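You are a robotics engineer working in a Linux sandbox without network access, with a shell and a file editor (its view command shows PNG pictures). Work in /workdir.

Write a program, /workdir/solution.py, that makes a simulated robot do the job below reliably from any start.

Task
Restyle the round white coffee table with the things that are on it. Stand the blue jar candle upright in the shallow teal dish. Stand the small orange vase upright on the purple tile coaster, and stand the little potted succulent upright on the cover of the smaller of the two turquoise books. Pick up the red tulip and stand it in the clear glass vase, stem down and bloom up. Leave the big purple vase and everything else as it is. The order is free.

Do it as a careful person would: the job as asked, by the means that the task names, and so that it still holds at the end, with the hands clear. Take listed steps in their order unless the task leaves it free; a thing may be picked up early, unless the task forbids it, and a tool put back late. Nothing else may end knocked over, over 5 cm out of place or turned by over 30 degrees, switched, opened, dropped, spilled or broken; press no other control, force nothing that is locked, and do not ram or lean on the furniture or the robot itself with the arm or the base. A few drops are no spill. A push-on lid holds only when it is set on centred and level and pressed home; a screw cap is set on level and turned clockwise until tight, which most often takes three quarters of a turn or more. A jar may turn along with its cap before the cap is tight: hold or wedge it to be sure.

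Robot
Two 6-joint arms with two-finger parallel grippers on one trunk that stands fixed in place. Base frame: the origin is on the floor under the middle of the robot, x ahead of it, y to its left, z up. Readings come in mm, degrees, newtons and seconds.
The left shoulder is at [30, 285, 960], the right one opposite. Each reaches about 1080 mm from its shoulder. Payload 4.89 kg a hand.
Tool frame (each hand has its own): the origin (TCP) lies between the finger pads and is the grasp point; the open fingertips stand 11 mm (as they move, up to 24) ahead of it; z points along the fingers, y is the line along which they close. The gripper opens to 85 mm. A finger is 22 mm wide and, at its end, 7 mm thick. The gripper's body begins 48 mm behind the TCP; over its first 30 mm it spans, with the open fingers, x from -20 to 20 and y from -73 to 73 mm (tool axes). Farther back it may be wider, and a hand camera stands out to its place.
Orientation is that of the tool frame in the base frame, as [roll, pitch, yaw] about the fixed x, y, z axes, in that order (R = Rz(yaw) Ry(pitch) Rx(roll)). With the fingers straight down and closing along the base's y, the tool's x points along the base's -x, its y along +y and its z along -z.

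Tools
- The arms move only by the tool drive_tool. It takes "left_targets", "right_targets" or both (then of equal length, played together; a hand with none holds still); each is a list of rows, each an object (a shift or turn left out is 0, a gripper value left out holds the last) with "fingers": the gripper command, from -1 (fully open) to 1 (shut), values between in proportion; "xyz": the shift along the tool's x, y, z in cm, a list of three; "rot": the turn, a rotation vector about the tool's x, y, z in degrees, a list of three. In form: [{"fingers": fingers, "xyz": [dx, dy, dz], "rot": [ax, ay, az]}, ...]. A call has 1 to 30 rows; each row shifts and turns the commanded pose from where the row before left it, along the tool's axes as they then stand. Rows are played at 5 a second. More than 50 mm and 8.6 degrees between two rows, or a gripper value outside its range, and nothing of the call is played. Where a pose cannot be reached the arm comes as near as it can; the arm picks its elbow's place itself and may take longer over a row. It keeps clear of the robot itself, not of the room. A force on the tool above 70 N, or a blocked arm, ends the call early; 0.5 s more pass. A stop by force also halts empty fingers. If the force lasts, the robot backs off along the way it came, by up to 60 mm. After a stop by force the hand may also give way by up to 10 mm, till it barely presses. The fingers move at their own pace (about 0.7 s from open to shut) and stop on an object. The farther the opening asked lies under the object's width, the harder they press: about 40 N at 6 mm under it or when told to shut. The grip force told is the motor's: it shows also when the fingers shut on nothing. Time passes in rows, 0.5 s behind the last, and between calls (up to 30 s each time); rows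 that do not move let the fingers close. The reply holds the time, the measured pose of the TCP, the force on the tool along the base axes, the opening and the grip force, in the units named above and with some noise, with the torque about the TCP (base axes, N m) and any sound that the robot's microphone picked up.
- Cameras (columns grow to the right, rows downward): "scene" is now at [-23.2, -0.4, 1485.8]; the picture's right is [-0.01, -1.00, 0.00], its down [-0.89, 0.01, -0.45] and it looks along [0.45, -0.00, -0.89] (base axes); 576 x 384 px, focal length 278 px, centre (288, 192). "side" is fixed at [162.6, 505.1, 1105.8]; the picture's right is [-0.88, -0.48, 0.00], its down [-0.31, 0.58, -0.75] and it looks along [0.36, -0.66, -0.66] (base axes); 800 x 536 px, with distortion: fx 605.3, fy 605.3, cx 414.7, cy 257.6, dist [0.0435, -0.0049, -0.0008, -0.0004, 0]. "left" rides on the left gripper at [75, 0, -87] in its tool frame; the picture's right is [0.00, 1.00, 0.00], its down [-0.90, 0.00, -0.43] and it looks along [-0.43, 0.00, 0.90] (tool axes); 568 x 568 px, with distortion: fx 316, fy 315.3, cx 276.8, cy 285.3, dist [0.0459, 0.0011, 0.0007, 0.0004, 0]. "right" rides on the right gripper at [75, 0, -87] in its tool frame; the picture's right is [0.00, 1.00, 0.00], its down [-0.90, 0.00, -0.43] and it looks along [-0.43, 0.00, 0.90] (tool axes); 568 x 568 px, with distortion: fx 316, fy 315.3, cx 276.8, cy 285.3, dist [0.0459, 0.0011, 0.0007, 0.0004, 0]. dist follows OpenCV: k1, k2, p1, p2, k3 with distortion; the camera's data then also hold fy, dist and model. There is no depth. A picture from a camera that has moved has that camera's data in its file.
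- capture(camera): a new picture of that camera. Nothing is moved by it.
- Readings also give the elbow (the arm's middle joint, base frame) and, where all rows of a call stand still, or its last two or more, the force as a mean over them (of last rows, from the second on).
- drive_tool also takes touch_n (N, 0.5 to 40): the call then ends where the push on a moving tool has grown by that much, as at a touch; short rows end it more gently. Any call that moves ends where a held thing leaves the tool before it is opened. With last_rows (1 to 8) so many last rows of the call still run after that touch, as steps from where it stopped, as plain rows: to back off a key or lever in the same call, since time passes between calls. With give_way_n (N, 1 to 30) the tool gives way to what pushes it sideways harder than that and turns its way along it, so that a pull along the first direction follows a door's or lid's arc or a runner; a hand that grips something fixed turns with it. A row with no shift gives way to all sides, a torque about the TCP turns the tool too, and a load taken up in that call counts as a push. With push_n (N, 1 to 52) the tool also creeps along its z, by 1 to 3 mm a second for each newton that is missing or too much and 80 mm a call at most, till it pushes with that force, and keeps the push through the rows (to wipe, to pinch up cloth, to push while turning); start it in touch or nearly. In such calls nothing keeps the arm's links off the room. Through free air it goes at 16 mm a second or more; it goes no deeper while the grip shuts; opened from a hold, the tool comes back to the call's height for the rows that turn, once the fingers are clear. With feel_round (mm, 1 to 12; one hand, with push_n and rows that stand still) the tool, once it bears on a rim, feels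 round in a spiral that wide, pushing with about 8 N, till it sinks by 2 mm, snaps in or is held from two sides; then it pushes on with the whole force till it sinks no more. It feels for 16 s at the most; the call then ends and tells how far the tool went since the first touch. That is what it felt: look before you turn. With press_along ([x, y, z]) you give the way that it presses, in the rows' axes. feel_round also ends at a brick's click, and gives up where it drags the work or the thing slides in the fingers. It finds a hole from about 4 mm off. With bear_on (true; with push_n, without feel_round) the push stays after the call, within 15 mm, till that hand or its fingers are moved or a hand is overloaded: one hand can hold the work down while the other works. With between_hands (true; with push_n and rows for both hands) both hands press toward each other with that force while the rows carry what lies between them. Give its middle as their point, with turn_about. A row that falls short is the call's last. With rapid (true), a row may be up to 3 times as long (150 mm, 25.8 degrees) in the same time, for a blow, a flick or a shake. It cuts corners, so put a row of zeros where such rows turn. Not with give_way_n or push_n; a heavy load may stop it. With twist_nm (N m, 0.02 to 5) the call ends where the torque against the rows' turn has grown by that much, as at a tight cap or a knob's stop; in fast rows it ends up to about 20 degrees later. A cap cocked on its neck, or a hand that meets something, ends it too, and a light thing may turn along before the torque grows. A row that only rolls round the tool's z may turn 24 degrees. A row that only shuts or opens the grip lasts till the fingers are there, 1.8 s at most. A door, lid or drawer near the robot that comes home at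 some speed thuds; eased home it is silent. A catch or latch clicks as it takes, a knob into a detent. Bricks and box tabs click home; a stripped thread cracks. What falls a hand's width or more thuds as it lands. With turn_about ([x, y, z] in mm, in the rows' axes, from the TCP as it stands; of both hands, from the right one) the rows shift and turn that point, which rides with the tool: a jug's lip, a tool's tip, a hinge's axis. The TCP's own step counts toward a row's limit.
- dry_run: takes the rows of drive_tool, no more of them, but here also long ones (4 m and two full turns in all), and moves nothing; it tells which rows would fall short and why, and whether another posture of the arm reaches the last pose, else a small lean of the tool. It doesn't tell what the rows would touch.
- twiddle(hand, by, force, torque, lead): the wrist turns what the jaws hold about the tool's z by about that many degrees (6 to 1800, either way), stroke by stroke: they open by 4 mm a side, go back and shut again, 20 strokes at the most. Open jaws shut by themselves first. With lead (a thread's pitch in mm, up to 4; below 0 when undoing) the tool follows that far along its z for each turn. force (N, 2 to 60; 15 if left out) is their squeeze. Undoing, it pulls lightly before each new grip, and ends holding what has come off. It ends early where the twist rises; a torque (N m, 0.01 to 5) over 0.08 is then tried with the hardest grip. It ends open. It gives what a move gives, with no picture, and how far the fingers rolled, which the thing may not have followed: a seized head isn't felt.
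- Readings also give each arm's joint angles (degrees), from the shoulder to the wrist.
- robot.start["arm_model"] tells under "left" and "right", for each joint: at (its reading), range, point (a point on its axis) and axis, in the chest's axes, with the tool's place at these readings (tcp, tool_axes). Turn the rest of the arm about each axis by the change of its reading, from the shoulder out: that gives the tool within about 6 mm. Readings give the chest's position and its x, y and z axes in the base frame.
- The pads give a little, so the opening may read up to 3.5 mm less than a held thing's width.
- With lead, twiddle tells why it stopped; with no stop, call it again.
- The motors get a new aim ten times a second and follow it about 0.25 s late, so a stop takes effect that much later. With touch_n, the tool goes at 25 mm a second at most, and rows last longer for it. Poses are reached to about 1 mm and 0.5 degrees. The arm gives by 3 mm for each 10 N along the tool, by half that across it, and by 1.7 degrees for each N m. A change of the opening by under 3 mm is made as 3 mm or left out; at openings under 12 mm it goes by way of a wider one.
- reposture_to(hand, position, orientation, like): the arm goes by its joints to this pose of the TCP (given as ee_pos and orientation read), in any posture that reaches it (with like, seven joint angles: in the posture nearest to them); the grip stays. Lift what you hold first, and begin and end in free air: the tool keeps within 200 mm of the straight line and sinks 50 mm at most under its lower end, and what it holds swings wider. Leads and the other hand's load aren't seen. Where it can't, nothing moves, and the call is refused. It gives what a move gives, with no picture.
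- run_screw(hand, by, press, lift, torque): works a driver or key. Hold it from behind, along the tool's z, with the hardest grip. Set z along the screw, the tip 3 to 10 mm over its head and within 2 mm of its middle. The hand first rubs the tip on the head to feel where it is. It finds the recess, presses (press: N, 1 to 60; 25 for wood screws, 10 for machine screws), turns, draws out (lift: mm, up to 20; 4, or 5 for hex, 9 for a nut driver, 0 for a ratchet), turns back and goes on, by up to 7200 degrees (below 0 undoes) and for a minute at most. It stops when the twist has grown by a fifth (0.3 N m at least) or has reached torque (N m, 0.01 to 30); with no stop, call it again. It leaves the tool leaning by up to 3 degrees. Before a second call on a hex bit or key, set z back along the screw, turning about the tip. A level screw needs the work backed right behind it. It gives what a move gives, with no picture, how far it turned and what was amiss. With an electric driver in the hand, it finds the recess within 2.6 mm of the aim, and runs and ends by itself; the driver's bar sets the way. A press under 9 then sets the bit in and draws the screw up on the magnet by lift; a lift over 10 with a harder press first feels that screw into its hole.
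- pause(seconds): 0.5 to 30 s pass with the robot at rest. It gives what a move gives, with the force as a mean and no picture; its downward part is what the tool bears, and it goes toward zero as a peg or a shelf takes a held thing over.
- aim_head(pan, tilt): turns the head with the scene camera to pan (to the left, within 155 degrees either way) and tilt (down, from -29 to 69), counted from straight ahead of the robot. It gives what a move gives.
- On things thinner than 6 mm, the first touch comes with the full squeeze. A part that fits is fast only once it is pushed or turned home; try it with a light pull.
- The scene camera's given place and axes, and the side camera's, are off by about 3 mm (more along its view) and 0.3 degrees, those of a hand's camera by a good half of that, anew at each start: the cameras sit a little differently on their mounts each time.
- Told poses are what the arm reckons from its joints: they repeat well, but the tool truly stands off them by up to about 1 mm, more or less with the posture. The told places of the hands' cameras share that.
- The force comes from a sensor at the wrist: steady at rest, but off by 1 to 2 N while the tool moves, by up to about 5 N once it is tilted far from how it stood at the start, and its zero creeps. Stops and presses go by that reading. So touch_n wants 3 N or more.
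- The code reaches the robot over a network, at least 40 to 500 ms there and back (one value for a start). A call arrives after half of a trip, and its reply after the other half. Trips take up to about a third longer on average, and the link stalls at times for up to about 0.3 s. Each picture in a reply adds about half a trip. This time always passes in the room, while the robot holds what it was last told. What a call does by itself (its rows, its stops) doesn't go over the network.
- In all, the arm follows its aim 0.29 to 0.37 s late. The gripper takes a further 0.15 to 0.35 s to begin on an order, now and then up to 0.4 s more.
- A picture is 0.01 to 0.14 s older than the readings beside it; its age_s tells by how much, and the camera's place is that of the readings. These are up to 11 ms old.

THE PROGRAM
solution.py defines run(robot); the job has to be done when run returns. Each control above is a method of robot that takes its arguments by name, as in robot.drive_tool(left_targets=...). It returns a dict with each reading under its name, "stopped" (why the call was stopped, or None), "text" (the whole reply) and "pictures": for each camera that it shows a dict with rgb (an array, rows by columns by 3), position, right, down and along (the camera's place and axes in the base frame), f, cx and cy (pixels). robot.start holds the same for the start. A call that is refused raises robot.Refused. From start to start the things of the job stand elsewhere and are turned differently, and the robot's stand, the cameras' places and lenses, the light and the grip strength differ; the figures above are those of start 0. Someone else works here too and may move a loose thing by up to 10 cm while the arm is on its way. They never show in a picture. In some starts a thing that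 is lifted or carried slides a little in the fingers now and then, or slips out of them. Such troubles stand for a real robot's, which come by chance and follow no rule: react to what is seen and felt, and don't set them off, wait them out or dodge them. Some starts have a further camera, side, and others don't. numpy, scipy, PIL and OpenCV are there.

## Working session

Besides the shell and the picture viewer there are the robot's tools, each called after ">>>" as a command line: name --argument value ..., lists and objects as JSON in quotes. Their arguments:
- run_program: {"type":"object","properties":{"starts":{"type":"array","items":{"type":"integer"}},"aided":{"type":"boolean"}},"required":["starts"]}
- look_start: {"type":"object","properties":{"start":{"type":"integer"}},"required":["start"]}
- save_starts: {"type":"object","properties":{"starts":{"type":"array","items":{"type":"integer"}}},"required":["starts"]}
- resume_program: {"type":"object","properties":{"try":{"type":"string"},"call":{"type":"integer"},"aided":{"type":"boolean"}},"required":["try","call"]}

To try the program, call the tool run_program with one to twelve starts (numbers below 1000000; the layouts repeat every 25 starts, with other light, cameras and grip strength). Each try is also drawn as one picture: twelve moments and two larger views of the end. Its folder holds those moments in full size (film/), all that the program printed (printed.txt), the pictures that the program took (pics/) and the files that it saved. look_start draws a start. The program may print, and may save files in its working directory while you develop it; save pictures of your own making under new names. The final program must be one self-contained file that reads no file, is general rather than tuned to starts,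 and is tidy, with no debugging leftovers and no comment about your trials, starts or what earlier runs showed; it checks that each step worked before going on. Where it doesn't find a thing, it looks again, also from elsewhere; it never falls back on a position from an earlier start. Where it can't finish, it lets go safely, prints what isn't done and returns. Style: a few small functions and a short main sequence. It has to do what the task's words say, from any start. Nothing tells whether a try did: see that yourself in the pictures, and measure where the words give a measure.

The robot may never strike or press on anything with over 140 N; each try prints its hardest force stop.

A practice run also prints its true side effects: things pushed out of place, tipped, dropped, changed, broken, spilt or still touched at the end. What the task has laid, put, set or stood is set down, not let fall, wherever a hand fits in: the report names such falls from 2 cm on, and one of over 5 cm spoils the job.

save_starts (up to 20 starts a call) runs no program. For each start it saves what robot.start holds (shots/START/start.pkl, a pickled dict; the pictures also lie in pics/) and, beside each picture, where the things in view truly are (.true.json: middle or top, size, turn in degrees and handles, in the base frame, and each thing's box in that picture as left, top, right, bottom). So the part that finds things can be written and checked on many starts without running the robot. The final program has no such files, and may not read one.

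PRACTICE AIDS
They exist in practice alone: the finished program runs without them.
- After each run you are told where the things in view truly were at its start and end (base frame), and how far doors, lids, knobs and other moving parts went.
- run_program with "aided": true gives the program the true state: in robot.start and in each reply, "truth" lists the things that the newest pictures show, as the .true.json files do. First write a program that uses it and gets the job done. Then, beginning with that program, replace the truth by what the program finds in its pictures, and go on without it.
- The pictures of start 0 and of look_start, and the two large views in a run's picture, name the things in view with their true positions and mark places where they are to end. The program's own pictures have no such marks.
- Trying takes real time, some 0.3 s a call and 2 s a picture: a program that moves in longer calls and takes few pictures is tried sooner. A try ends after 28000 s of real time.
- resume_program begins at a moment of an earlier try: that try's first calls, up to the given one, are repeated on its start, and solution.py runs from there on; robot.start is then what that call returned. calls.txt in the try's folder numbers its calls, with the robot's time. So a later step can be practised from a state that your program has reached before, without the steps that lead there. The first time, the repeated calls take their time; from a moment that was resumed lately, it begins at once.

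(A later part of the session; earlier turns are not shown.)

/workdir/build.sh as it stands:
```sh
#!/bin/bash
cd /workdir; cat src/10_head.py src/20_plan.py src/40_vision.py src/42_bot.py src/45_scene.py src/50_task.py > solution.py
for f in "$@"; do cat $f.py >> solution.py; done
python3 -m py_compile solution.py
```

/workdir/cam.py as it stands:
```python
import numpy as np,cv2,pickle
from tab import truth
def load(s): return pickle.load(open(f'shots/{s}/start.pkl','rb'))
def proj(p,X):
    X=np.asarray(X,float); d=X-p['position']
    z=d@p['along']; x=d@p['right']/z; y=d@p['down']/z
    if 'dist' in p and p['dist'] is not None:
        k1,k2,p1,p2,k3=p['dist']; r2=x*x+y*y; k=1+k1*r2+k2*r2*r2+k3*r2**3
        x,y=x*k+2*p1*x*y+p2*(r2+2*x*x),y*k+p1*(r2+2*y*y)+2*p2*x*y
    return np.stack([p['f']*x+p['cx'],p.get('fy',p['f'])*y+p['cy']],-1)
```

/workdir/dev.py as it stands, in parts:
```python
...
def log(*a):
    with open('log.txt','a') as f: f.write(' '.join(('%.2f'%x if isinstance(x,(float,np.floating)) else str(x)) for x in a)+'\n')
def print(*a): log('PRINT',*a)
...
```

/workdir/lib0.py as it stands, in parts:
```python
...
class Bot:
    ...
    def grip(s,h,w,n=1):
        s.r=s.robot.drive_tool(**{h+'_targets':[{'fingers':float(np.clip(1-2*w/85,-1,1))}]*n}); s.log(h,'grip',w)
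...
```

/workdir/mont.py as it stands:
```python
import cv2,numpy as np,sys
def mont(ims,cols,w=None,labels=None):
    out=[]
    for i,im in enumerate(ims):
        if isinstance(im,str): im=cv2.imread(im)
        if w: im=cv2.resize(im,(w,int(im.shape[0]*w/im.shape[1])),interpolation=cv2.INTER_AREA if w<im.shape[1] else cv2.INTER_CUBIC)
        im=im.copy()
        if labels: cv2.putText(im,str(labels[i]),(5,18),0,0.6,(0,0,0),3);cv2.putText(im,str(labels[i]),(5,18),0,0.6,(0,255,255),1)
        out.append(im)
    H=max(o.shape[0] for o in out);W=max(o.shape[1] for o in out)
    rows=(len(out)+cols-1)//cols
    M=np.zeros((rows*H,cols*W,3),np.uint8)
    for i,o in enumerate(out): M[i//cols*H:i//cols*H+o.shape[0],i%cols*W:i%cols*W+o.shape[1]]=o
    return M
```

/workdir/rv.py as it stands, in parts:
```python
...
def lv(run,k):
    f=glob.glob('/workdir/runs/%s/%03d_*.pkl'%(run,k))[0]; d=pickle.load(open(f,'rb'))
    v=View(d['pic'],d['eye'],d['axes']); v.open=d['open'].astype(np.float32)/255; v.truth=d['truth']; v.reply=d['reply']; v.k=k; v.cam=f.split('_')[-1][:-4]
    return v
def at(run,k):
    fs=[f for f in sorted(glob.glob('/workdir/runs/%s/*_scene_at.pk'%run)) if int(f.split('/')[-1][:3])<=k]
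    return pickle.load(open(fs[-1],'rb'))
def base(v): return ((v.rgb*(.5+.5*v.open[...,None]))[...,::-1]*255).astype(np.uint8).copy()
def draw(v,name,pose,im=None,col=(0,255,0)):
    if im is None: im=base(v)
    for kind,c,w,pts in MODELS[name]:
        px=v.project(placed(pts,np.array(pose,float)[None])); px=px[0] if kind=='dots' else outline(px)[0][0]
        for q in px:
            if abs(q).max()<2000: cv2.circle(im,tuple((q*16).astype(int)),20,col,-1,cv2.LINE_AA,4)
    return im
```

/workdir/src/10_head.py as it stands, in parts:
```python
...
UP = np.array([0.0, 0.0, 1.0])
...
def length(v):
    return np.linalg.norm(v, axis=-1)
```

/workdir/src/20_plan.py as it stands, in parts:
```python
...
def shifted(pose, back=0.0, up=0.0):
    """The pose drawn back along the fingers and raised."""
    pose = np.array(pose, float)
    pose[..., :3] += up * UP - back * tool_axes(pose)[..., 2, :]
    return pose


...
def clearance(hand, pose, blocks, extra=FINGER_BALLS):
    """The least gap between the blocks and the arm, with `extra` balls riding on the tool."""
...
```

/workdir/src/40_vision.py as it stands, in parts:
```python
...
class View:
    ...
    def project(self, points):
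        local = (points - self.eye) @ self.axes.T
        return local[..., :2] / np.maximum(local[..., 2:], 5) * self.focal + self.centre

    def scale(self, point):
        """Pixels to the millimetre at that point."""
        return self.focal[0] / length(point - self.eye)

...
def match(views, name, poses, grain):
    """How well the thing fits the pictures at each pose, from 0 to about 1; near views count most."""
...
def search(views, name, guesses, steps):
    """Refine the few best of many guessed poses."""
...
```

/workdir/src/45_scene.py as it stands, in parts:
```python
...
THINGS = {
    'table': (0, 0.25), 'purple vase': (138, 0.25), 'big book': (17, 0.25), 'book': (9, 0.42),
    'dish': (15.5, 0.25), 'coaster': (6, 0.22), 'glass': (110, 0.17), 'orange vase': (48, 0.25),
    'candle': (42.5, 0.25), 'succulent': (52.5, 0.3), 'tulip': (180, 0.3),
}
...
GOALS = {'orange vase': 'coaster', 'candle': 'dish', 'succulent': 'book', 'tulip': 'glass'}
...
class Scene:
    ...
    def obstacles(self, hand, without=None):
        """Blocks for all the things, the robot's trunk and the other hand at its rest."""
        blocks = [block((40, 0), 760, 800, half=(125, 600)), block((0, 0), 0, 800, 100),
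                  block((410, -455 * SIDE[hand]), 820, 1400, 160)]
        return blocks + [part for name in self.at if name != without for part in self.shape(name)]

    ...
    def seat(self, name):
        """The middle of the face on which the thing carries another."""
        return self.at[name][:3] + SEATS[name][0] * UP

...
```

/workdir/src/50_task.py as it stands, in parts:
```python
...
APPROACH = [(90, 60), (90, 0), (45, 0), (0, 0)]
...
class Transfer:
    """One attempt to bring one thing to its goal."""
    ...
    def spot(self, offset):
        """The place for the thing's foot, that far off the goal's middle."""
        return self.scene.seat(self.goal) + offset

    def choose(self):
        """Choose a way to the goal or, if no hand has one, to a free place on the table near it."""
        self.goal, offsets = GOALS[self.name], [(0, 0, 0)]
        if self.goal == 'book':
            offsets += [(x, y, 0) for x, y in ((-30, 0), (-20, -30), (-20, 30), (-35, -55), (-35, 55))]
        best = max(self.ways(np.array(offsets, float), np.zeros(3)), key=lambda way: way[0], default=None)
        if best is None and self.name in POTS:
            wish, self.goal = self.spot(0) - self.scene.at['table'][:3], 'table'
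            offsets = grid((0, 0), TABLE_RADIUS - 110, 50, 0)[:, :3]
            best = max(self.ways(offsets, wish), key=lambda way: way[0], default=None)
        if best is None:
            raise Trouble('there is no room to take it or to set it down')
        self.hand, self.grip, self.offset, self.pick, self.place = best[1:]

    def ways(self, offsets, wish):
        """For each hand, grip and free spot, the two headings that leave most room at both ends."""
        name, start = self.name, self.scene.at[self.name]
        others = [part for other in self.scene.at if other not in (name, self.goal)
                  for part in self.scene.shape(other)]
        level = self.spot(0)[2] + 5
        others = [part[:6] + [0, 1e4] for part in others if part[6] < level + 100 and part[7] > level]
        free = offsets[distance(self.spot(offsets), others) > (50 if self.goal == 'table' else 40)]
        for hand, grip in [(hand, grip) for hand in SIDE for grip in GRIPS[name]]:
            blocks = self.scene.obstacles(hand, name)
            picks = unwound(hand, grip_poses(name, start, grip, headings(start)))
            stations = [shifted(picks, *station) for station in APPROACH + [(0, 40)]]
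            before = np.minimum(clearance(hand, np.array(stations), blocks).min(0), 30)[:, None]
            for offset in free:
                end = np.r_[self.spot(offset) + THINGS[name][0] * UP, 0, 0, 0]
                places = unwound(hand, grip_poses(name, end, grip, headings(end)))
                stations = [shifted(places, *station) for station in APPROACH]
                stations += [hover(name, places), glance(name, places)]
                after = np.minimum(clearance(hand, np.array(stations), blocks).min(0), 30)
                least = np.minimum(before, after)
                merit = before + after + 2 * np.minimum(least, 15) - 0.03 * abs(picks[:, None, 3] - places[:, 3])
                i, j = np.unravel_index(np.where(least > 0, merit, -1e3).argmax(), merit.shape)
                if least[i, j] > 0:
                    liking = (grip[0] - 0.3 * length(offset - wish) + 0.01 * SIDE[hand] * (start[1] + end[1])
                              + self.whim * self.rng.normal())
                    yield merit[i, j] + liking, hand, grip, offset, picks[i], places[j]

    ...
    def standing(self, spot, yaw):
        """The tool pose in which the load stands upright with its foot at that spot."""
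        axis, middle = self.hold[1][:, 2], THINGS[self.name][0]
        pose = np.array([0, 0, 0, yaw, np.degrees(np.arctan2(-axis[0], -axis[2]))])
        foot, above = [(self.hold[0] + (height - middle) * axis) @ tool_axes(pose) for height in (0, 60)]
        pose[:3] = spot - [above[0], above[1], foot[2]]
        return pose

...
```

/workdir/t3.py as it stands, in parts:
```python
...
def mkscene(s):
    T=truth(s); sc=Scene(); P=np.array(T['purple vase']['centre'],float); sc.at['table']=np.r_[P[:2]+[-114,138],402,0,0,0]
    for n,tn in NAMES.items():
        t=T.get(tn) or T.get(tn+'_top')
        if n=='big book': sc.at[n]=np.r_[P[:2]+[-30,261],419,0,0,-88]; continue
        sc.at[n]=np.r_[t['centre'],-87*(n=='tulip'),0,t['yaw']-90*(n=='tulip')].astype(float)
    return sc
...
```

View /workdir/runs/010_start2/film.png

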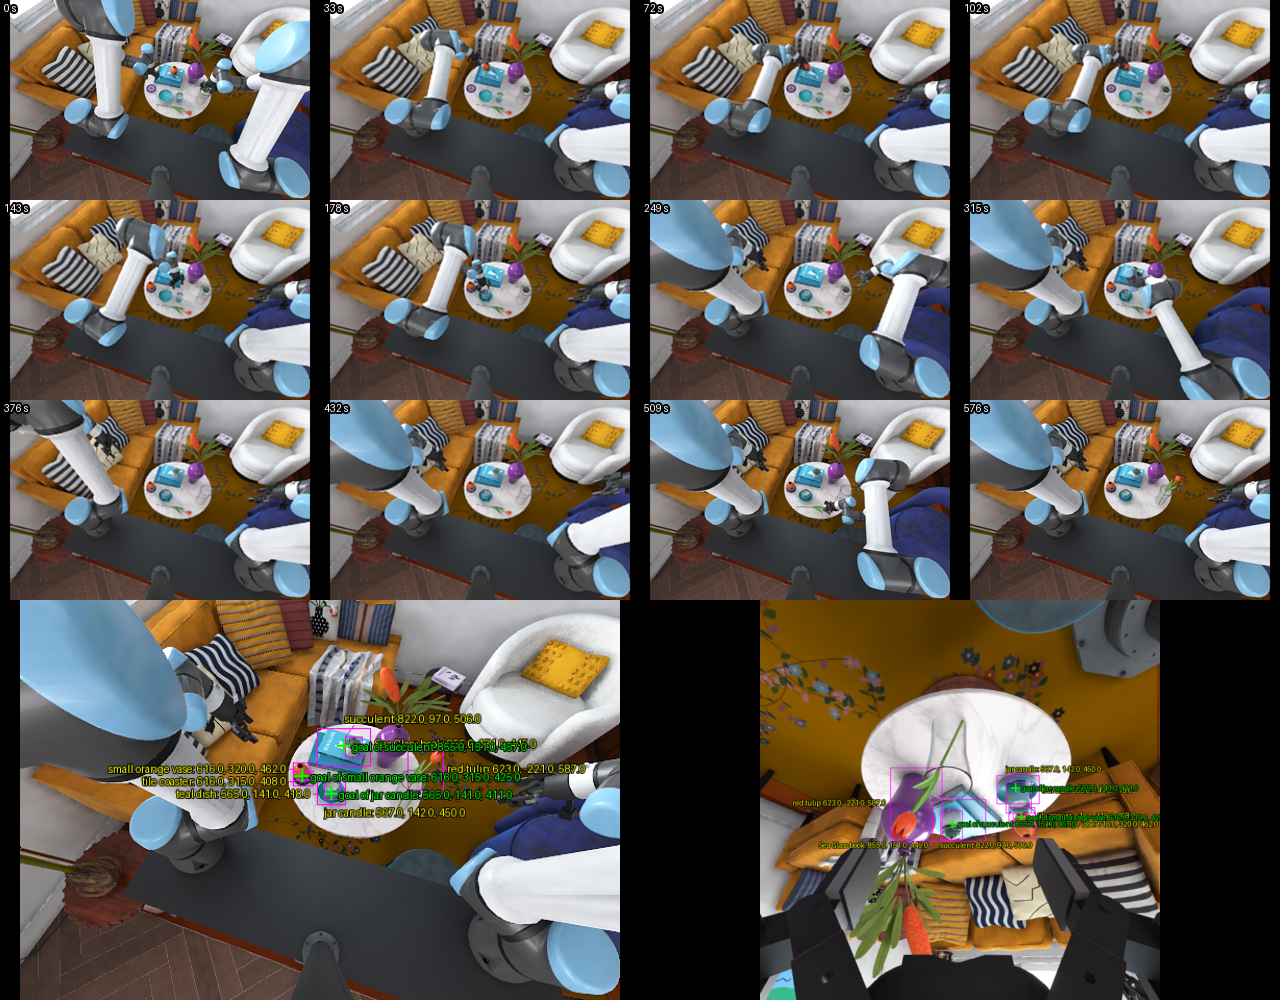

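```bash
cd /workdir && sed -n '/CHOOSE/,$p' runs/010_start2/log.txt | grep -v "coaster\|orange" | cut -c1-170 | head -34; grep SURVEY runs/010_start2/log.txt | tail -1; cat t3.py
```

```text
CHOOSE tulip glass right (4, 55, 6, 278) [0. 0. 0.] [453.8 -74.9 432.1 -89.7 -32. ] [ 613.1 -196.3  692.   -90.    55. ]
  #93 492.40 r [ 453.4 -122.5  569.5  -89.7  -31.8] F [2.1, 0.3, -0.2] w 85.30 
  #94 jaws 24 -> 23.50 0.10 [2.2, 0.0, -0.7]
    fit tulip [43] [453.2  21.7 421.  -87.    0.  180.6] 0.53 err [-2.8 -4.3  0. ] tilt 7 r125
  #96 498.10 r [ 455.2 -123.3  508.   -89.3  -32.1] F [1.5, 0.4, 0.5] w 23.50 
    fit tulip [44] [453.3  21.9 421.  -87.    0.  180.2] 0.52 err [-2.7 -4.1  0. ] tilt 7 r125
  #98 501.60 r [454.1 -99.8 470.7 -89.8 -31.9] F [1.0, 0.1, 0.4] w 23.50 
    fit tulip [45] [453.2  21.9 421.  -87.    0.  180.8] 0.54 err [-2.8 -4.1  0. ] tilt 7 r125
  #100 505.50 r [454.4 -75.  432.1 -89.3 -32.5] F [2.3, 0.2, -0.5] w 23.50 
  #102 jaws 0 -> 6.70 23.40 [2.5, 0.3, 0.0]
  #103 509.20 r [454.4 -75.3 471.9 -89.3 -32.4] F [2.2, -0.5, -0.4] w 6.70 
    hold tulip [47, 48, 49] slid 22.26 [ 438.5   18.   444.2  -87.7  -14.  -172. ] 0.50 err [ -0.5  -7.  -16.8] tilt 8 BIG
  #107 516.70 r [ 642.3 -176.9  942.7  -89.7   25.2] F [0.7, 0.5, -0.2] w 6.70 
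    hold tulip [50, 51, 52] slid 11.87 [ 627.9 -139.2  853.2  -26.7  -13.5  170. ] 0.51 err [-1.1 -7.2  0.2] tilt 59
    fit glass [50, 51, 52] [ 612.9 -206.9  512.     0.     0.     0. ] 0.22 err [ 0.9 -2.9  0. ] tilt 0 r125
  #111 520.80 r [ 643.4 -196.9  944.5  -90.1   54.2] F [1.1, 1.0, -0.4] w 6.70 
  #113 532.30 r [ 643.3 -196.6  701.8  -90.1   54.3] F [-0.1, 1.8, 0.1] w 6.70 
  #114 534.50 r [ 642.6 -196.8  693.9  -90.1   54. ] F [0.4, 1.3, 0.8] w 6.70 STOP stopped in row 8 (right hand): the force on the tool changed by as much as 
    hold tulip [53, 54, 55] slid 1.04 [ 628.4 -207.9  597.4    3.1   -6.6  164.9] 0.49 err [-0.6 -6.9  4.4] tilt 87
    fit glass [53, 54, 55] [ 615.4 -208.3  512.     0.     0.     0. ] 0.18 err [ 2.4 -4.3  0. ] tilt 1 r125
  #119 jaws 85 -> 85.30 0.20 [1.2, 1.2, 0.1]
  #120 542.50 r [ 643.5 -160.6  719.9  -90.2   54.3] F [1.4, 1.7, -0.1] w 85.30 
  #121 544.00 r [ 642.7 -123.   746.7  -90.2   54.3] F [0.9, 1.5, -1.0] w 85.30 
  #122 545.40 r [ 643.2 -123.6  806.1  -90.1   54.3] F [0.8, 1.0, -0.5] w 85.30 
  #123 550.60 r [ 449.3 -398.7  901.6   54.9   26.9] F [1.1, 0.1, -0.2] w 85.30 
  #127 559.60 l [419.7 170.2 960.1 -20.1  19.8] F [0.4, 0.1, -0.5] w 84.80 
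  #129 562.10 l [450.5 400.1 899.3 -55.   27.3] F [-0.4, -0.4, -1.1] w 84.80 
  #130 564.70 r [ 419.6 -171.1  959.3   20.3   20.2] F [-0.2, 0.2, 0.5] w 85.30 
  #132 567.00 r [ 449.1 -399.7  899.7   54.8   27.1] F [0.7, 0.6, 0.1] w 85.30 
  #133 569.40 l [540.3 519.3 900.1 -80.   27.2] F [-0.6, 0.4, -1.0] w 84.80 
  #135 571.30 l [449.3 400.6 898.9 -55.   26.8] F [-0.3, -0.2, -0.7] w 84.80 
  #136 573.90 r [ 539.9 -520.3  900.    80.1   26.8] F [1.4, 0.8, -0.1] w 85.30 
  #138 575.80 r [ 450.4 -399.3  899.6   54.8   27.1] F [0.6, 0.7, 1.2] w 85.30 
END real 322 cpu 78
SURVEY t 575.80 pic 62 cpu 10 missing ['coaster'] done ['candle', 'succulent', 'tulip'] [ 673.7 -246.7  726.2   16.     9.4    0. ]
exec(open('solution.py').read())
import sys,time
from cam import truth
np.set_printoptions(suppress=True,precision=0,linewidth=200)
NAMES={'orange vase':'small orange vase','candle':'jar candle','succulent':'succulent','dish':'teal dish','coaster':'tile coaster','glass':'glass vase','purple vase':'purple vase','book':'Sea Glass book','big book':'Coastal Houses book','tulip':'red tulip'}
def mkscene(s):
    T=truth(s); sc=Scene(); P=np.array(T['purple vase']['centre'],float); sc.at['table']=np.r_[P[:2]+[-114,138],402,0,0,0]
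    for n,tn in NAMES.items():
        t=T.get(tn) or T.get(tn+'_top')
        if n=='big book': sc.at[n]=np.r_[P[:2]+[-30,261],419,0,0,-88]; continue
        sc.at[n]=np.r_[t['centre'],-87*(n=='tulip'),0,t['yaw']-90*(n=='tulip')].astype(float)
    return sc
if __name__=='__main__':
  for s in range(int(sys.argv[1]),25,2):
    sc=mkscene(s); o=[]
    todo=list(GOALS)
    while todo:
        n=todo.pop(0)
        t=Transfer(None,sc,n,0); t0=time.time()
        try:
            t.choose(); h=t.hand; B=sc.obstacles(h,n)
            c1=min(clearance(h,shifted(t.pick,*a),B) for a in APPROACH); c2=min(clearance(h,shifted(t.place,*a),B) for a in APPROACH)
            find_path(h,lookout(h),shifted(t.pick,*APPROACH[0]),sc.obstacles(h))
            ax=tool_axes(t.pick); t.hold=(ax@(sc.at[n][:3]-t.pick[:3]),ax@turn_of(sc.at[n]))
            class A:
                def pose(s,h): return shifted(t.pick,up=40)
            t.arms=A(); P=[]; t.move=lambda p,s:P.append(p); t.carry(glance(n,t.standing(t.spot(t.offset),t.place[3])))
            sc.at[n]=np.r_[t.spot(t.offset)+THINGS[n][0]*UP,0,0,0]
            if t.goal=='table' and len(o)<6: todo.insert(0,n); o.append('RELAY')
            if n=='tulip': sc.at['bloom']=sc.at.pop(n)+[60,0,150,0,0,0]
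            find_path(h,shifted(t.place,*APPROACH[0]),lookout(h),sc.obstacles(h))
            o.append('%s p%d y%.0f>%.0f c%.0f/%.0f z%.0f%s %.0fs'%(h[0],t.grip[1],t.pick[3],t.place[3],c1,c2,P[0][:,2].max(),' o%.0f'%length(t.offset) if t.offset.any() else '',time.time()-t0))
        except Trouble as e: o.append('TROUBLE %s %s'%(n,e))
    print(s,' | '.join(o))
```

```bash
cd /workdir && cat > a.py <<'E'
from rv import *
run='010_start2'
ims=[]
for ks,p in [((47,48,49),[ 438.5,18.,444.2,-87.7,-14.,-172. ]),((50,51,52),[ 627.9,-139.2,853.2,-26.7,-13.5,170. ]),((53,54,55),[ 628.4,-207.9,597.4,3.1,-6.6,164.9])]:
    for k in ks:
        v=lv(run,k); im=draw(v,'tulip',p,col=(255,0,255)); im=draw(v,'glass',[612,-204,512,0,0,0],im,(255,255,0))
        c=v.project(np.array(p[:3])); 
        if v.cam!='right':
            r=int(230*v.scale(np.array(p[:3]))); im=cv2.getRectSubPix(im,(2*r,2*r),tuple(map(float,c)))
        ims.append(im)
cv2.imwrite('v/a.png',mont(ims,3,420))
E
python3 a.py
```

```text
(no output)
```

View /workdir/v/a.png

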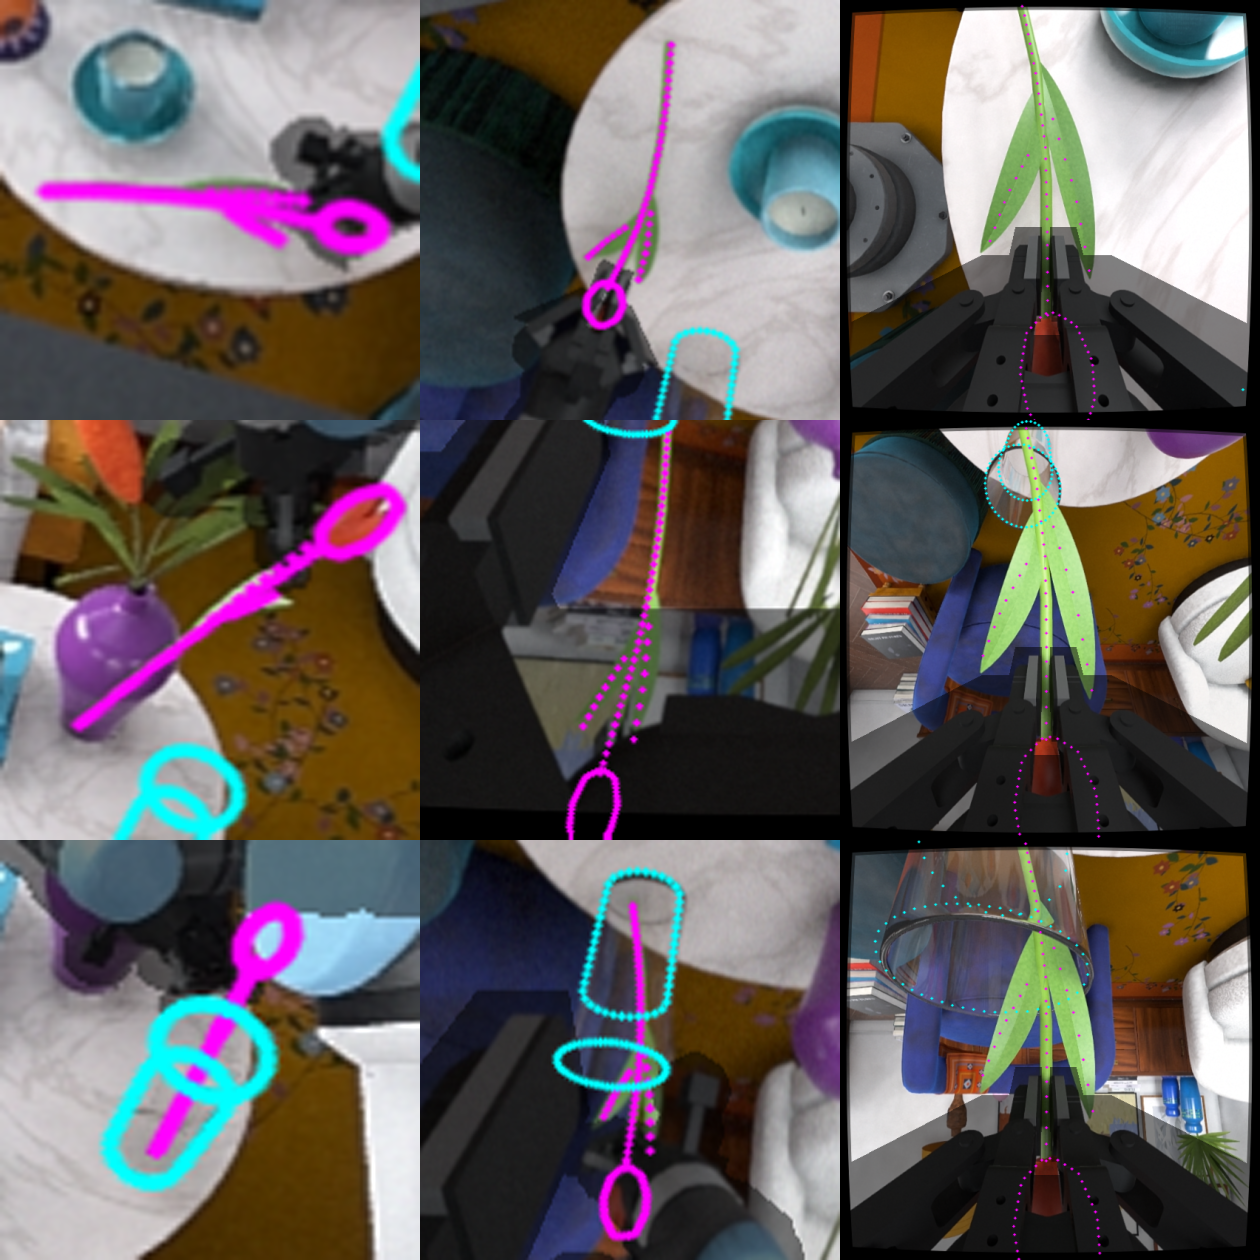

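```bash
cd /workdir && sed -i 's/for height in (0, 60)\]/for height in (0, 125)]/' src/50_task.py && ./build.sh && cat > t4.py <<'E'
exec(open('t3.py').read().split("if __name__")[0])
for s in range(int(sys.argv[1]),25,2):
    sc=mkscene(s)
    for n in ('orange vase','candle'): sc.at[n]=np.r_[sc.seat(GOALS[n])+THINGS[n][0]*UP,0,0,0]
    t=Transfer(None,sc,'succulent',0); o=[]
    for off in [(0,0,0),(-15,0,0),(-30,0,0),(-15,-20,0),(-15,20,0),(-35,-55,0),(-35,55,0)]:
        w=max(t.ways(np.array([off],float),np.array(off,float)),key=lambda w:w[0],default=None)
        if w is None: o.append('   -   '); continue
        h=w[1]; B=sc.obstacles(h,'succulent')
        c1=min(clearance(h,shifted(w[4],*a),B) for a in APPROACH); c2=min(clearance(h,shifted(w[5],*a),B) for a in APPROACH)
        o.append('%s%d %2.0f/%2.0f'%(h[0],w[2][1],c1,c2))
    print(s,sc.at['book'][:2],' | '.join(o))
E
(python3 t4.py 0 > /tmp/a0 & python3 t4.py 1 > /tmp/a1; wait); cat /tmp/a0 /tmp/a1 | sort -n
```

```text
0 [755.  26.] r45 32/26 | r45 32/36 | r45 32/36 | r45 32/40 | r45 32/31 | r45 32/42 | r45 32/30
1 [917.  65.]    -    | r45 32/ 7 | r45 32/14 | r45 32/11 |    -    | r45 32/21 | r45 32/ 1
2 [855. 151.]    -    | r45 34/ 7 | r45 34/15 | r45 34/11 |    -    | r45 34/21 |    -   
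3 [805. 156.] r45 39/ 9 | r45 39/19 | r45 39/28 | r45 39/21 | r45 39/18 | r45 39/38 | r45 39/19
4 [888. 115.]    -    | r45 32/ 4 | r45 32/ 9 | r45 32/ 7 |    -    | r45 32/17 |    -   
5 [855. 130.] r45 32/ 1 | r45 32/12 | r45 32/22 | r45 32/12 | r45 32/ 8 | r45 32/33 | r45 32/ 9
6 [755. 116.] r45 32/26 | r45 32/36 | r45 32/36 | r45 32/40 | r45 32/31 | r45 32/42 | r45 32/30
7 [864. 115.]    -    | r45 36/ 3 | r45 36/13 | r35 42/ 5 | r45 36/ 2 | r45 36/21 | r45 36/ 5
8 [855.  64.] r45 32/15 | r45 32/24 | r45 32/36 | r45 32/30 | r45 32/26 | r45 32/40 | r45 32/30
9 [911. 115.]    -    |    -    | r45 21/ 3 |    -    |    -    | r45 21/14 |    -   
10 [805. 111.] r45 33/22 | r45 33/33 | r45 33/36 | r45 33/30 | r45 33/31 | r45 33/33 | r45 33/30
11 [858. 165.]    -    |    -    | r45 32/ 5 | r45 32/ 1 |    -    | r45 32/12 |    -   
12 [805. 116.] r45 36/19 | r45 36/30 | r45 36/36 | r45 36/27 | r45 36/31 | r45 36/30 | r45 36/30
13 [805. 153.] r45 40/10 | r45 40/20 | r45 40/30 | r45 40/19 | r45 40/18 | r45 40/24 | r45 40/21
14 [855. 132.]    -    |    -    | r35 43/12 | r45 36/ 2 |    -    | r45 36/17 | r45 36/ 1
15 [805. 129.] r45 35/15 | r45 35/24 | r45 35/36 | r45 35/30 | r45 35/23 | r45 35/39 | r45 35/30
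16 [937. 115.]    -    |    -    |    -    |    -    |    -    |    -    |    -   
17 [855.  37.] r45 32/26 | r45 32/36 | r45 32/36 | r45 32/36 | r45 32/31 | r45 32/38 | r45 32/30
18 [855. 115.] r45 35/ 7 | r45 35/14 | r45 35/25 | r45 35/20 | r45 35/ 9 | r45 35/27 | r45 35/15
19 [805. 115.] r45 32/20 | r45 32/30 | r45 32/36 | r45 32/28 | r45 32/31 | r45 32/30 | r45 32/30
20 [855. -12.] r45 39/39 | r45 39/36 | r45 39/36 | r45 39/40 | r45 39/31 | r45 39/40 | r45 39/30
21 [855. 118.] r45 32/ 7 | r45 32/14 | r45 32/25 | r45 32/19 | r45 32/ 8 | r45 32/25 | r45 32/15
22 [855.  26.] l35 31/43 | l35 31/43 | l35 31/43 | l35 31/43 | l35 31/43 | r45 19/42 | l35 31/43
23 [855.  52.] r45 32/20 | r45 32/31 | r45 32/36 | r45 32/28 | r45 32/31 | r45 32/30 | r45 32/30
24 [855. 146.]    -    |    -    | r35 43/ 4 |    -    |    -    | r45 37/ 9 |    -   
```

```bash
cd /workdir && python3 - <<'E'
p='src/50_task.py'; s=open(p).read()
s=s.replace("((-30, 0), (-20, -30), (-20, 30), (-35, -55), (-35, 55))","((-15, 0), (-30, 0), (-25, -20), (-25, 20))").replace("0.3 * length(offset - wish)","0.4 * length(offset - wish)")
open(p,'w').write(s)
E
./build.sh; cat > t5.py <<'E'
exec(open('t3.py').read().split("if __name__")[0])
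for s in [1,2,4,7,9,11,14,16,24,5][int(sys.argv[1])::2]:
    sc=mkscene(s)
    for n in ('orange vase','candle'): sc.at[n]=np.r_[sc.seat(GOALS[n])+THINGS[n][0]*UP,0,0,0]
    o=[]
    for i in range(3):
        t=Transfer(None,sc,'succulent',0); W=t.ways
        if i==0: t.ways=lambda of,wi: W(of,wi) if t.goal=='table' else []
        t.choose(); h=t.hand; B=sc.obstacles(h,'succulent')
        c1=min(clearance(h,shifted(t.pick,*a),B) for a in APPROACH); c2=min(clearance(h,shifted(t.place,*a),B) for a in APPROACH)
        o.append('%s %s%d %2.0f/%2.0f %s'%(t.goal,h[0],t.grip[1],c1,c2,t.spot(t.offset) if t.goal=='table' else t.offset))
        sc.at['succulent']=np.r_[t.spot(t.offset)+52.5*UP,0,0,0]
        if t.goal=='book': break
    print(s,sc.at['book'][:2],' | '.join(o))
E
(python3 t5.py 0 > /tmp/a0 & python3 t5.py 1 > /tmp/a1; wait); cat /tmp/a0 /tmp/a1 | sort -n
```

```text
1 [917.  65.] table r-45 41/36 [ 748. -138.  402.] | book l35 31/43 [0. 0. 0.]
2 [855. 151.] table r-45 30/36 [686. -52. 402.] | book l35 33/43 [0. 0. 0.]
4 [888. 115.] table r-45 30/36 [719. -88. 402.] | book l35 34/43 [0. 0. 0.]
5 [855. 130.] table r-45 30/31 [686. -73. 402.] | book l35 33/43 [0. 0. 0.]
7 [864. 115.] table r-45 30/25 [695. -88. 402.] | book l35 20/43 [0. 0. 0.]
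9 [911. 115.] table r35 26/33 [692. -38. 402.] | book l45 31/39 [0. 0. 0.]
11 [858. 165.] table r-45 30/33 [689. -38. 402.] | book l35 33/43 [0. 0. 0.]
14 [855. 132.] table r-35 35/34 [636. -21. 402.] | book l35 33/43 [0. 0. 0.]
16 [937. 115.] table r-45 41/29 [768. -88. 402.] | book l35 31/43 [0. 0. 0.]
24 [855. 146.] table r-35 35/32 [636.  -7. 402.] | book l35 33/43 [0. 0. 0.]
```

```bash
cd /workdir && ./build.sh dev
```

```text
(no output)
```

>>> run_program --starts '[1,5,7,9,10,16]' --aided true

```text
start 1: the program ran to its end; ended at 299 s after 180 calls; force stops 0; side effects: none; picture: runs/011_start1/film.png
truly, at the start (base frame, mm): jar candle middle [672.0, -104.0, 444.0], turned -51.0 degrees; teal dish middle [627.0, 55.0, 418.0], turned -90.0 degrees; small orange vase middle [912.0, 45.0, 502.0], turned -90.0 degrees; tile coaster middle [662.0, 200.0, 408.0], turned -90.0 degrees; succulent middle [792.0, -320.0, 454.0], turned -90.0 degrees; Sea Glass book middle [917.0, 65.0, 445.0], turned -94.0 degrees; red tulip middle [518.0, -60.0, 421.0], turned -90.0 degrees; glass vase middle [662.0, -280.0, 512.0], turned -90.0 degrees; flowering branch middle [915.0, -154.0, 676.0], turned -90.0 degrees; purple vase middle [912.0, -176.0, 540.0], turned -90.0 degrees; Coastal Houses book middle [882.0, 85.0, 419.0], turned -88.0 degrees
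truly, at the end (base frame, mm): jar candle middle [626.0, 57.0, 450.0], turned -51.0 degrees; teal dish middle [627.0, 55.0, 418.0], turned -90.0 degrees; small orange vase middle [662.0, 199.0, 462.0], turned -82.0 degrees; tile coaster middle [662.0, 200.0, 408.0], turned -90.0 degrees; succulent middle [888.0, 73.0, 506.0], turned -160.0 degrees; Sea Glass book middle [917.0, 65.0, 445.0], turned -94.0 degrees; red tulip middle [673.0, -267.0, 589.0], turned -19.0 degrees

start 5: the program ran to its end; ended at 547 s after 306 calls; force stops 0; side effects: none; picture: runs/011_start5/film.png
truly, at the start (base frame, mm): jar candle middle [615.0, -70.0, 444.0], turned 142.0 degrees; teal dish middle [565.0, 120.0, 418.0], turned -90.0 degrees; small orange vase middle [850.0, 110.0, 502.0], turned -90.0 degrees; tile coaster middle [573.0, 291.0, 408.0], turned 86.0 degrees; succulent middle [730.0, -255.0, 454.0], turned -90.0 degrees; Sea Glass book middle [855.0, 130.0, 445.0], turned -94.0 degrees; red tulip middle [456.0, 5.0, 421.0], turned -90.0 degrees; glass vase top [600.0, -215.0, 414.0], turned -90.0 degrees; glass vase middle [600.0, -215.0, 512.0], turned -90.0 degrees; flowering branch middle [853.0, -89.0, 676.0], turned -90.0 degrees; purple vase middle [850.0, -111.0, 540.0], turned -90.0 degrees; Coastal Houses book middle [820.0, 150.0, 419.0], turned -88.0 degrees
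truly, at the end (base frame, mm): jar candle middle [565.0, 121.0, 450.0], turned 143.0 degrees; teal dish middle [565.0, 120.0, 418.0], turned -90.0 degrees; small orange vase middle [582.0, 301.0, 462.0], turned -69.0 degrees; tile coaster middle [573.0, 291.0, 408.0], turned 86.0 degrees; succulent middle [823.0, 132.0, 506.0], turned -166.0 degrees; Sea Glass book middle [855.0, 130.0, 445.0], turned -94.0 degrees; red tulip middle [439.0, 5.0, 421.0], turned -82.0 degrees

start 7: the program ran to its end; ended at 549 s after 291 calls; force stops 0; side effects: none; picture: runs/011_start7/film.png
truly, at the start (base frame, mm): jar candle middle [582.0, -50.0, 444.0], turned 77.0 degrees; teal dish middle [613.0, 99.0, 418.0], turned 178.0 degrees; small orange vase middle [859.0, 95.0, 502.0], turned -90.0 degrees; tile coaster middle [628.0, 277.0, 408.0], turned 77.0 degrees; succulent middle [739.0, -270.0, 454.0], turned -90.0 degrees; Sea Glass book middle [864.0, 115.0, 445.0], turned -94.0 degrees; red tulip middle [465.0, -10.0, 421.0], turned -90.0 degrees; glass vase middle [616.0, -185.0, 512.0], turned -165.0 degrees; purple vase middle [859.0, -126.0, 540.0], turned -90.0 degrees; flowering branch middle [862.0, -104.0, 676.0], turned -90.0 degrees; Coastal Houses book middle [829.0, 135.0, 419.0], turned -88.0 degrees
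truly, at the end (base frame, mm): jar candle middle [614.0, 101.0, 450.0], turned 76.0 degrees; teal dish middle [613.0, 99.0, 418.0], turned 179.0 degrees; small orange vase middle [624.0, 280.0, 462.0], turned -81.0 degrees; tile coaster middle [628.0, 277.0, 408.0], turned 77.0 degrees; succulent middle [835.0, 114.0, 506.0], turned -160.0 degrees; Sea Glass book middle [864.0, 115.0, 445.0], turned -94.0 degrees; red tulip middle [625.0, -171.0, 592.0], turned 8.0 degrees

start 9: the program ran to its end; ended at 446 s after 245 calls; force stops 0; side effects: none; picture: runs/011_start9/film.png
truly, at the start (base frame, mm): jar candle middle [749.0, -101.0, 444.0], turned -29.0 degrees; teal dish middle [654.0, 137.0, 418.0], turned 80.0 degrees; small orange vase middle [906.0, 95.0, 502.0], turned -90.0 degrees; tile coaster middle [687.0, 293.0, 408.0], turned 4.0 degrees; succulent middle [786.0, -270.0, 454.0], turned -90.0 degrees; Sea Glass book middle [911.0, 115.0, 445.0], turned -94.0 degrees; red tulip middle [512.0, -10.0, 421.0], turned -90.0 degrees; glass vase middle [676.0, -253.0, 512.0], turned 91.0 degrees; Coastal Houses book middle [876.0, 135.0, 419.0], turned -88.0 degrees; purple vase middle [906.0, -126.0, 540.0], turned -90.0 degrees; flowering branch middle [909.0, -104.0, 676.0], turned -90.0 degrees
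truly, at the end (base frame, mm): jar candle middle [654.0, 139.0, 450.0], turned -36.0 degrees; teal dish middle [654.0, 137.0, 418.0], turned 80.0 degrees; small orange vase middle [687.0, 299.0, 462.0], turned -81.0 degrees; tile coaster middle [687.0, 293.0, 408.0], turned 4.0 degrees; succulent middle [888.0, 95.0, 506.0], turned 174.0 degrees; Sea Glass book middle [911.0, 115.0, 445.0], turned -94.0 degrees; red tulip middle [685.0, -245.0, 589.0], turned -12.0 degrees

start 10: the program ran to its end; ended at 333 s after 191 calls; force stops 0; side effects: none; picture: runs/011_start10/film.png
truly, at the start (base frame, mm): jar candle middle [653.0, -113.0, 444.0], turned -21.0 degrees; teal dish middle [515.0, 101.0, 418.0], turned -90.0 degrees; small orange vase middle [800.0, 91.0, 502.0], turned -90.0 degrees; tile coaster middle [568.0, 291.0, 408.0], turned -95.0 degrees; succulent middle [680.0, -274.0, 454.0], turned -90.0 degrees; Sea Glass book middle [805.0, 111.0, 445.0], turned -94.0 degrees; red tulip middle [406.0, -14.0, 421.0], turned -90.0 degrees; glass vase middle [556.0, -258.0, 512.0], turned 3.0 degrees; purple vase middle [800.0, -130.0, 540.0], turned -90.0 degrees; Coastal Houses book middle [770.0, 131.0, 419.0], turned -88.0 degrees; flowering branch middle [803.0, -108.0, 676.0], turned -90.0 degrees
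truly, at the end (base frame, mm): jar candle middle [514.0, 102.0, 450.0], turned -21.0 degrees; teal dish middle [515.0, 101.0, 418.0], turned -90.0 degrees; small orange vase middle [563.0, 293.0, 462.0], turned -81.0 degrees; tile coaster middle [568.0, 291.0, 408.0], turned -95.0 degrees; succulent middle [789.0, 111.0, 506.0], turned 141.0 degrees; Sea Glass book middle [805.0, 111.0, 445.0], turned -94.0 degrees; red tulip middle [569.0, -223.0, 582.0], turned 41.0 degrees; glass vase middle [556.0, -258.0, 512.0], turned 3.0 degrees

start 16: the program ran to its end; ended at 412 s after 211 calls; force stops 0; side effects: none; picture: runs/011_start16/film.png
truly, at the start (base frame, mm): jar candle middle [742.0, -98.0, 444.0], turned 123.0 degrees; teal dish middle [647.0, 105.0, 418.0], turned -90.0 degrees; small orange vase middle [932.0, 95.0, 502.0], turned -90.0 degrees; tile coaster middle [682.0, 250.0, 408.0], turned -90.0 degrees; succulent middle [812.0, -270.0, 454.0], turned -90.0 degrees; Sea Glass book middle [937.0, 115.0, 445.0], turned -94.0 degrees; red tulip middle [538.0, -10.0, 421.0], turned -90.0 degrees; glass vase middle [682.0, -230.0, 512.0], turned -90.0 degrees; flowering branch middle [935.0, -104.0, 676.0], turned -90.0 degrees; purple vase middle [932.0, -126.0, 540.0], turned -90.0 degrees; Coastal Houses book middle [902.0, 135.0, 419.0], turned -88.0 degrees
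truly, at the end (base frame, mm): jar candle middle [646.0, 106.0, 450.0], turned 123.0 degrees; teal dish middle [647.0, 105.0, 418.0], turned -90.0 degrees; small orange vase middle [682.0, 253.0, 462.0], turned -98.0 degrees; tile coaster middle [682.0, 250.0, 408.0], turned -90.0 degrees; succulent middle [938.0, 112.0, 506.0], turned 120.0 degrees; Sea Glass book middle [937.0, 115.0, 445.0], turned -94.0 degrees; red tulip middle [689.0, -216.0, 589.0], turned -8.0 degrees
```

```bash
cd /workdir && cat > sm.py <<'E'
import sys,re,glob
for d in sys.argv[1:]:
  for d in sorted(glob.glob('runs/'+d)):
    print('==',d); o=[]
    for l in open(d+'/log.txt').read().split('\n'):
        if l.startswith('CHOOSE'):
            m=re.match(r'CHOOSE (.*?) (\w+) (left|right) \(\S+ (\S+),',l); o.append('[%s>%s %s%s]'%(m[1][:4],m[2][:4],m[3][0],m[4]))
        elif l.startswith('PRINT'): o.append('!'+l[6:60])
        elif l.startswith('SURVEY'):
            m=re.search(r'pic (\d+).*missing (\[.*?\])',l); o.append('S%s%s'%(m[1],'' if m[2]=='[]' else m[2]))
        elif 'SOUND' in l: o.append(l.strip()[6:50])
        elif l.startswith('END') : o.append(l)
        elif l.startswith('Traceback'): o.append('CRASH')
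        elif 'hold' in l:
            m=re.search(r'hold (.*?) \[(\d+).*slid (\S+) \[.*?\] (\S+) err (\[.*?\])',l)
            e=[float(x) for x in m[5][1:-1].split()]; n=sum(x*x for x in e)**.5
            if (float(m[3])>(6 if m[1]!='tulip' else 25)) or n>(7 if m[1]!='tulip' else 18) or float(m[4])<.3: o.append('hold%s:slid%.0f,s%.2f,e%.0f'%(m[2],float(m[3]),float(m[4]),n))
        elif ' fit ' in l and 'err' in l:
            m=re.search(r'fit (.*?) \[(\d+).*?\] \[.*?\] (\S+) err (\[.*?\])',l); e=[float(x) for x in m[4][1:-1].split()]; n=sum(x*x for x in e)**.5
            if n>12 or (m[1]=='glass' and float(m[3])<.19): o.append('fit%s:%s,s%s,e%.0f'%(m[2],m[1][:6],m[3],n))
        elif 'STOP' in l and 'changed by as much' not in l: o.append(l.split()[0]+l[l.index('STOP')+4:][-45:])
    print(' '.join(o))
E
python3 sm.py '011_*'
```

```text
== runs/011_start1
S3 [oran>coas l45] [oran>coas l45] hold20:slid5,s0.47,e8 S25 [cand>dish r30] S41 [succ>book r45] hold49:slid9,s0.48,e2 S57 [tuli>glas r55] fit58:tulip,s0.51,e130 [tuli>glas r55] fit62:tulip,s0.51,e135 [tuli>glas r55] fit66:tulip,s0.51,e138 !tulip: the jaws could not be brought round it S72 [tuli>glas r55] fit73:tulip,s0.51,e135 [tuli>glas r45] fit84:glass,s0.18,e2 fit87:glass,s0.14,e3 fit90:glass,s0.17,e2 fit90:glass,s0.18,e569 S92 !All four things stand in their places. END real 430 cpu 70
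== runs/011_start10
S3 [oran>coas l45] hold8:slid24,s0.43,e3 !orange vase: it has slid too far in the jaws S14 [oran>coas l45] hold19:slid4,s0.43,e8 hold25:slid7,s0.43,e3 S30 [cand>dish l30] S46 [succ>book r45] hold51:slid20,s0.46,e3 !succulent: it has slid too far in the jaws S57 [succ>book r45] S73 [tuli>glas r55] fit84:glass,s0.15,e2 S89 !All four things stand in their places. END real 470 cpu 71
== runs/011_start16
S3 [oran>coas l45] fit17:big bo,s0.33,e50 S19 [cand>dish l30] S35 [succ>tabl r-45] fit49:big bo,s0.36,e33 S51 [succ>book l45] fit59:book,s0.43,e30 fit68:book,s0.39,e50 S73 [tuli>glas r55] hold78:slid24,s0.50,e19 fit81:glass,s0.12,e13 !tulip: the glass is not to be seen hold84:slid34,s0.57,e47 S87 [tuli>glas r55] S103 !All four things stand in their places. END real 562 cpu 78
== runs/011_start5
S3 [oran>coas l45] #32the arm was blocked (forearm on something out #33the arm was blocked; the commanded pose is no #34the arm was blocked; the commanded pose is no S19 [cand>dish l30] S35 [succ>book r45] hold40:slid14,s0.48,e2 S51 [tuli>glas r55] fit54:tulip,s0.50,e83 [tuli>glas r55] hold68:slid26,s0.49,e33 hold71:slid27,s0.51,e59 fit71:glass,s0.13,e2 !tulip: the glass is not to be seen hold74:slid70,s0.58,e126 S77 [tuli>glas r55] fit80:tulip,s0.50,e84 [tuli>glas r55] fit86:tulip,s0.50,e85 [tuli>glas r55] fit91:tulip,s0.50,e92 !tulip: the jaws could not be brought round it S97 [tuli>glas r55] fit100:tulip,s0.50,e85 [tuli>glas r55] fit106:tulip,s0.50,e83 [tuli>glas r55] fit112:tulip,s0.50,e85 !tulip: the jaws could not be brought round it S118 [tuli>glas l65] fit120:tulip,s0.50,e82 [tuli>glas r55] fit126:tulip,s0.50,e85 [tuli>glas r55] fit132:tulip,s0.50,e85 !tulip: the jaws could not be brought round it S138 [tuli>glas r65] fit141:tulip,s0.49,e76 [tuli>glas r55] fit147:tulip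,s0.50,e83 [tuli>glas r65] fit152:tulip,s0.50,e87 !tulip: the jaws could not be brought round it S158 !Not done: tulip END real 740 cpu 118
== runs/011_start7
S3 [oran>coas l45] [oran>coas l45] hold20:slid8,s0.44,e6 S25 [cand>dish l30] !candle: the dish is not to be seen S39 [cand>dish l15] !candle: the dish is not to be seen S53 [cand>dish l-15] S69 [succ>book r35] S85 [tuli>glas r55] hold96:slid27,s0.47,e35 hold99:slid15,s0.50,e42 fit99:glass,s0.16,e2 !tulip: the glass is not to be seen hold102:slid46,s0.58,e81 S105 [tuli>glas r55] hold113:slid49,s0.53,e53 hold116:slid28,s0.48,e74 fit116:glass,s0.14,e3 !tulip: the glass is not to be seen hold119:slid14,s0.58,e81 S122 [tuli>glas l65] S138 !All four things stand in their places. END real 733 cpu 104
== runs/011_start9
S3 [oran>coas l45] [oran>coas l45] [oran>coas l45] !orange vase: the jaws could not be brought round it S24 [oran>coas l45] [oran>coas l45] [oran>coas l35] hold41:slid6,s0.59,e6 #76the held thing left the tool; the commanded p !orange vase: it slipped out of the jaws fit44:big bo,s0.37,e42 S46 [oran>coas l45] hold57:slid7,s0.48,e2 S62 [cand>dish l30] hold67:slid23,s0.68,e2 !candle: it has slid too far in the jaws S73 [cand>dish l15] hold81:slid7,s0.48,e5 S89 [succ>book r45] S105 [tuli>glas r55] S121 !All four things stand in their places. END real 631 cpu 87
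```

```bash
cd /workdir && sed -n '/hold orange vase \[11/,/SURVEY/p' runs/011_start5/log.txt | cut -c1-200 | head -22; grep CHOOSE runs/011_start5/log.txt | head -1; python3 - <<'E'
import pickle,glob
for k in (14,):
    d=pickle.load(open(glob.glob('/workdir/runs/011_start5/%03d_*.pkl'%k)[0],'rb')); print(d['reply']['text'][:900])
E
grep -n "blocked" -r runs/011_start5/printed.txt runs/011_start5/calls.txt | head
```

```text
    hold orange vase [11, 12, 13] slid 1.66 [576.  289.7 520.5   0.3  -0.2  -0.4] 0.46 err [ 3.  -1.3 -2.5] tilt 0
    fit coaster [11, 12, 13] [573.9 291.1 408.    0.    0.    0. ] 0.49 err [0.9 0.1 0. ] tilt 0 r125
  #24 45.30 l [575.1 290.8 523.7 -30.2  45.3] F [1.1, 0.7, -3.4] w 84.40 
  #25 48.10 l [574.7 292.  476.8 -29.8  45.3] F [0.4, 1.4, -3.0] w 84.40 
  #26 51.20 l [574.9 291.4 462.5 -29.8  45.2] F [0.9, 1.6, -1.2] w 84.40 STOP stopped in row 12 (left hand): the force on the tool changed by as much as 
    hold orange vase [14, 15, 16] slid 3.92 [572.3 292.9 463.7   0.2  -0.1  -0.1] 0.43 err [ 1.3 -1.1  1.7] tilt 0
    fit coaster [14, 15, 16] [580.8 287.7 408.    0.    0.    0. ] 0.33 err [ 7.8 -3.3  0. ] tilt 0 r125
  #31 jaws 85 -> 85.30 0.10 [1.1, 1.1, -1.4]
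  #32 58.30 l [587.9 295.1 472.3 -30.4  45.9] F [0.3, 1.3, -1.6] w 85.30 STOP stopped in row 4 (left hand): the arm was blocked (forearm on something out
  #33 59.60 l [577.3 299.6 483.1 -30.3  46. ] F [0.7, 1.2, -1.6] w 85.30 STOP stopped in row 3 (left hand): the arm was blocked; the commanded pose is no
  #34 61.50 l [591.  302.6 491.8 -30.4  46.3] F [0.4, 0.5, -1.8] w 85.30 STOP stopped in row 3 (left hand): the arm was blocked; the commanded pose is no
  #35 65.60 l [450.5 399.9 899.7 -55.1  27. ] F [0.4, 0.8, -0.6] w 85.30 
SURVEY t 65.60 pic 19 cpu 7 missing [] done ['orange vase'] 
CHOOSE orange vase coaster left (8, 45, 2, 46) [0. 0. 0.] [852.4 113.1 500.  -30.   45. ] [573.3 290.1 460.  -30.   45. ]
time: 53.0
left_ee_pos: [574.9, 291.4, 462.5]
left_orientation: [-179.9, 45.2, 150.3]
left_wrist_force: [1.0, 1.4, -1.5]
left_mean force: [1.12, 1.43, -1.36]
left_wrist_torque: [-0.21, -0.05, -0.19]
left_gripper_width: 84.4
left_grasp_force: 36.9
left_joint angles: [-14.6, 93.9, 0.0, 110.6, 240.1, 60.2, -34.5]
left_elbow: [472.1, 520.1, 931.1]
right_ee_pos: [449.9, -399.4, 900.3]
right_orientation: [179.9, 27.0, -125.0]
right_wrist_force: [-0.1, 0.2, -0.4]
right_mean force: [0.05, 0.25, -0.32]
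right_wrist_torque: [-0.03, -0.07, -0.04]
right_gripper_width: 85.3
right_grasp_force: 0.1
right_joint angles: [-35.6, -11.8, 0.0, 143.2, 130.9, 63.0, -90.8]
right_elbow: [-6.9, -363.0, 1376.0]
chest position: [-0.2, 0.1, 960.0]
chest axes: [[1.0, 0.0, 0.0], [0.0, 1.0, 0.0], [0.0, 0.0, 1.0]]
head pan, tilt: [8.1, 61.0]
```

```bash
cd /workdir && cat > a.py <<'E'
from rv import *
ims=[base(lv('011_start5',k)) for k in (11,12,14,15,16)]
ims.append(cv2.imread('shots/5/pics/000_side.png') if glob.glob('shots/5/pics/000_side.png') else cv2.imread(glob.glob('shots/5/pics/*scene.png')[0]))
cv2.imwrite('v/a.png',mont(ims,3,520))
E
python3 a.py
```

```text
(no output)
```

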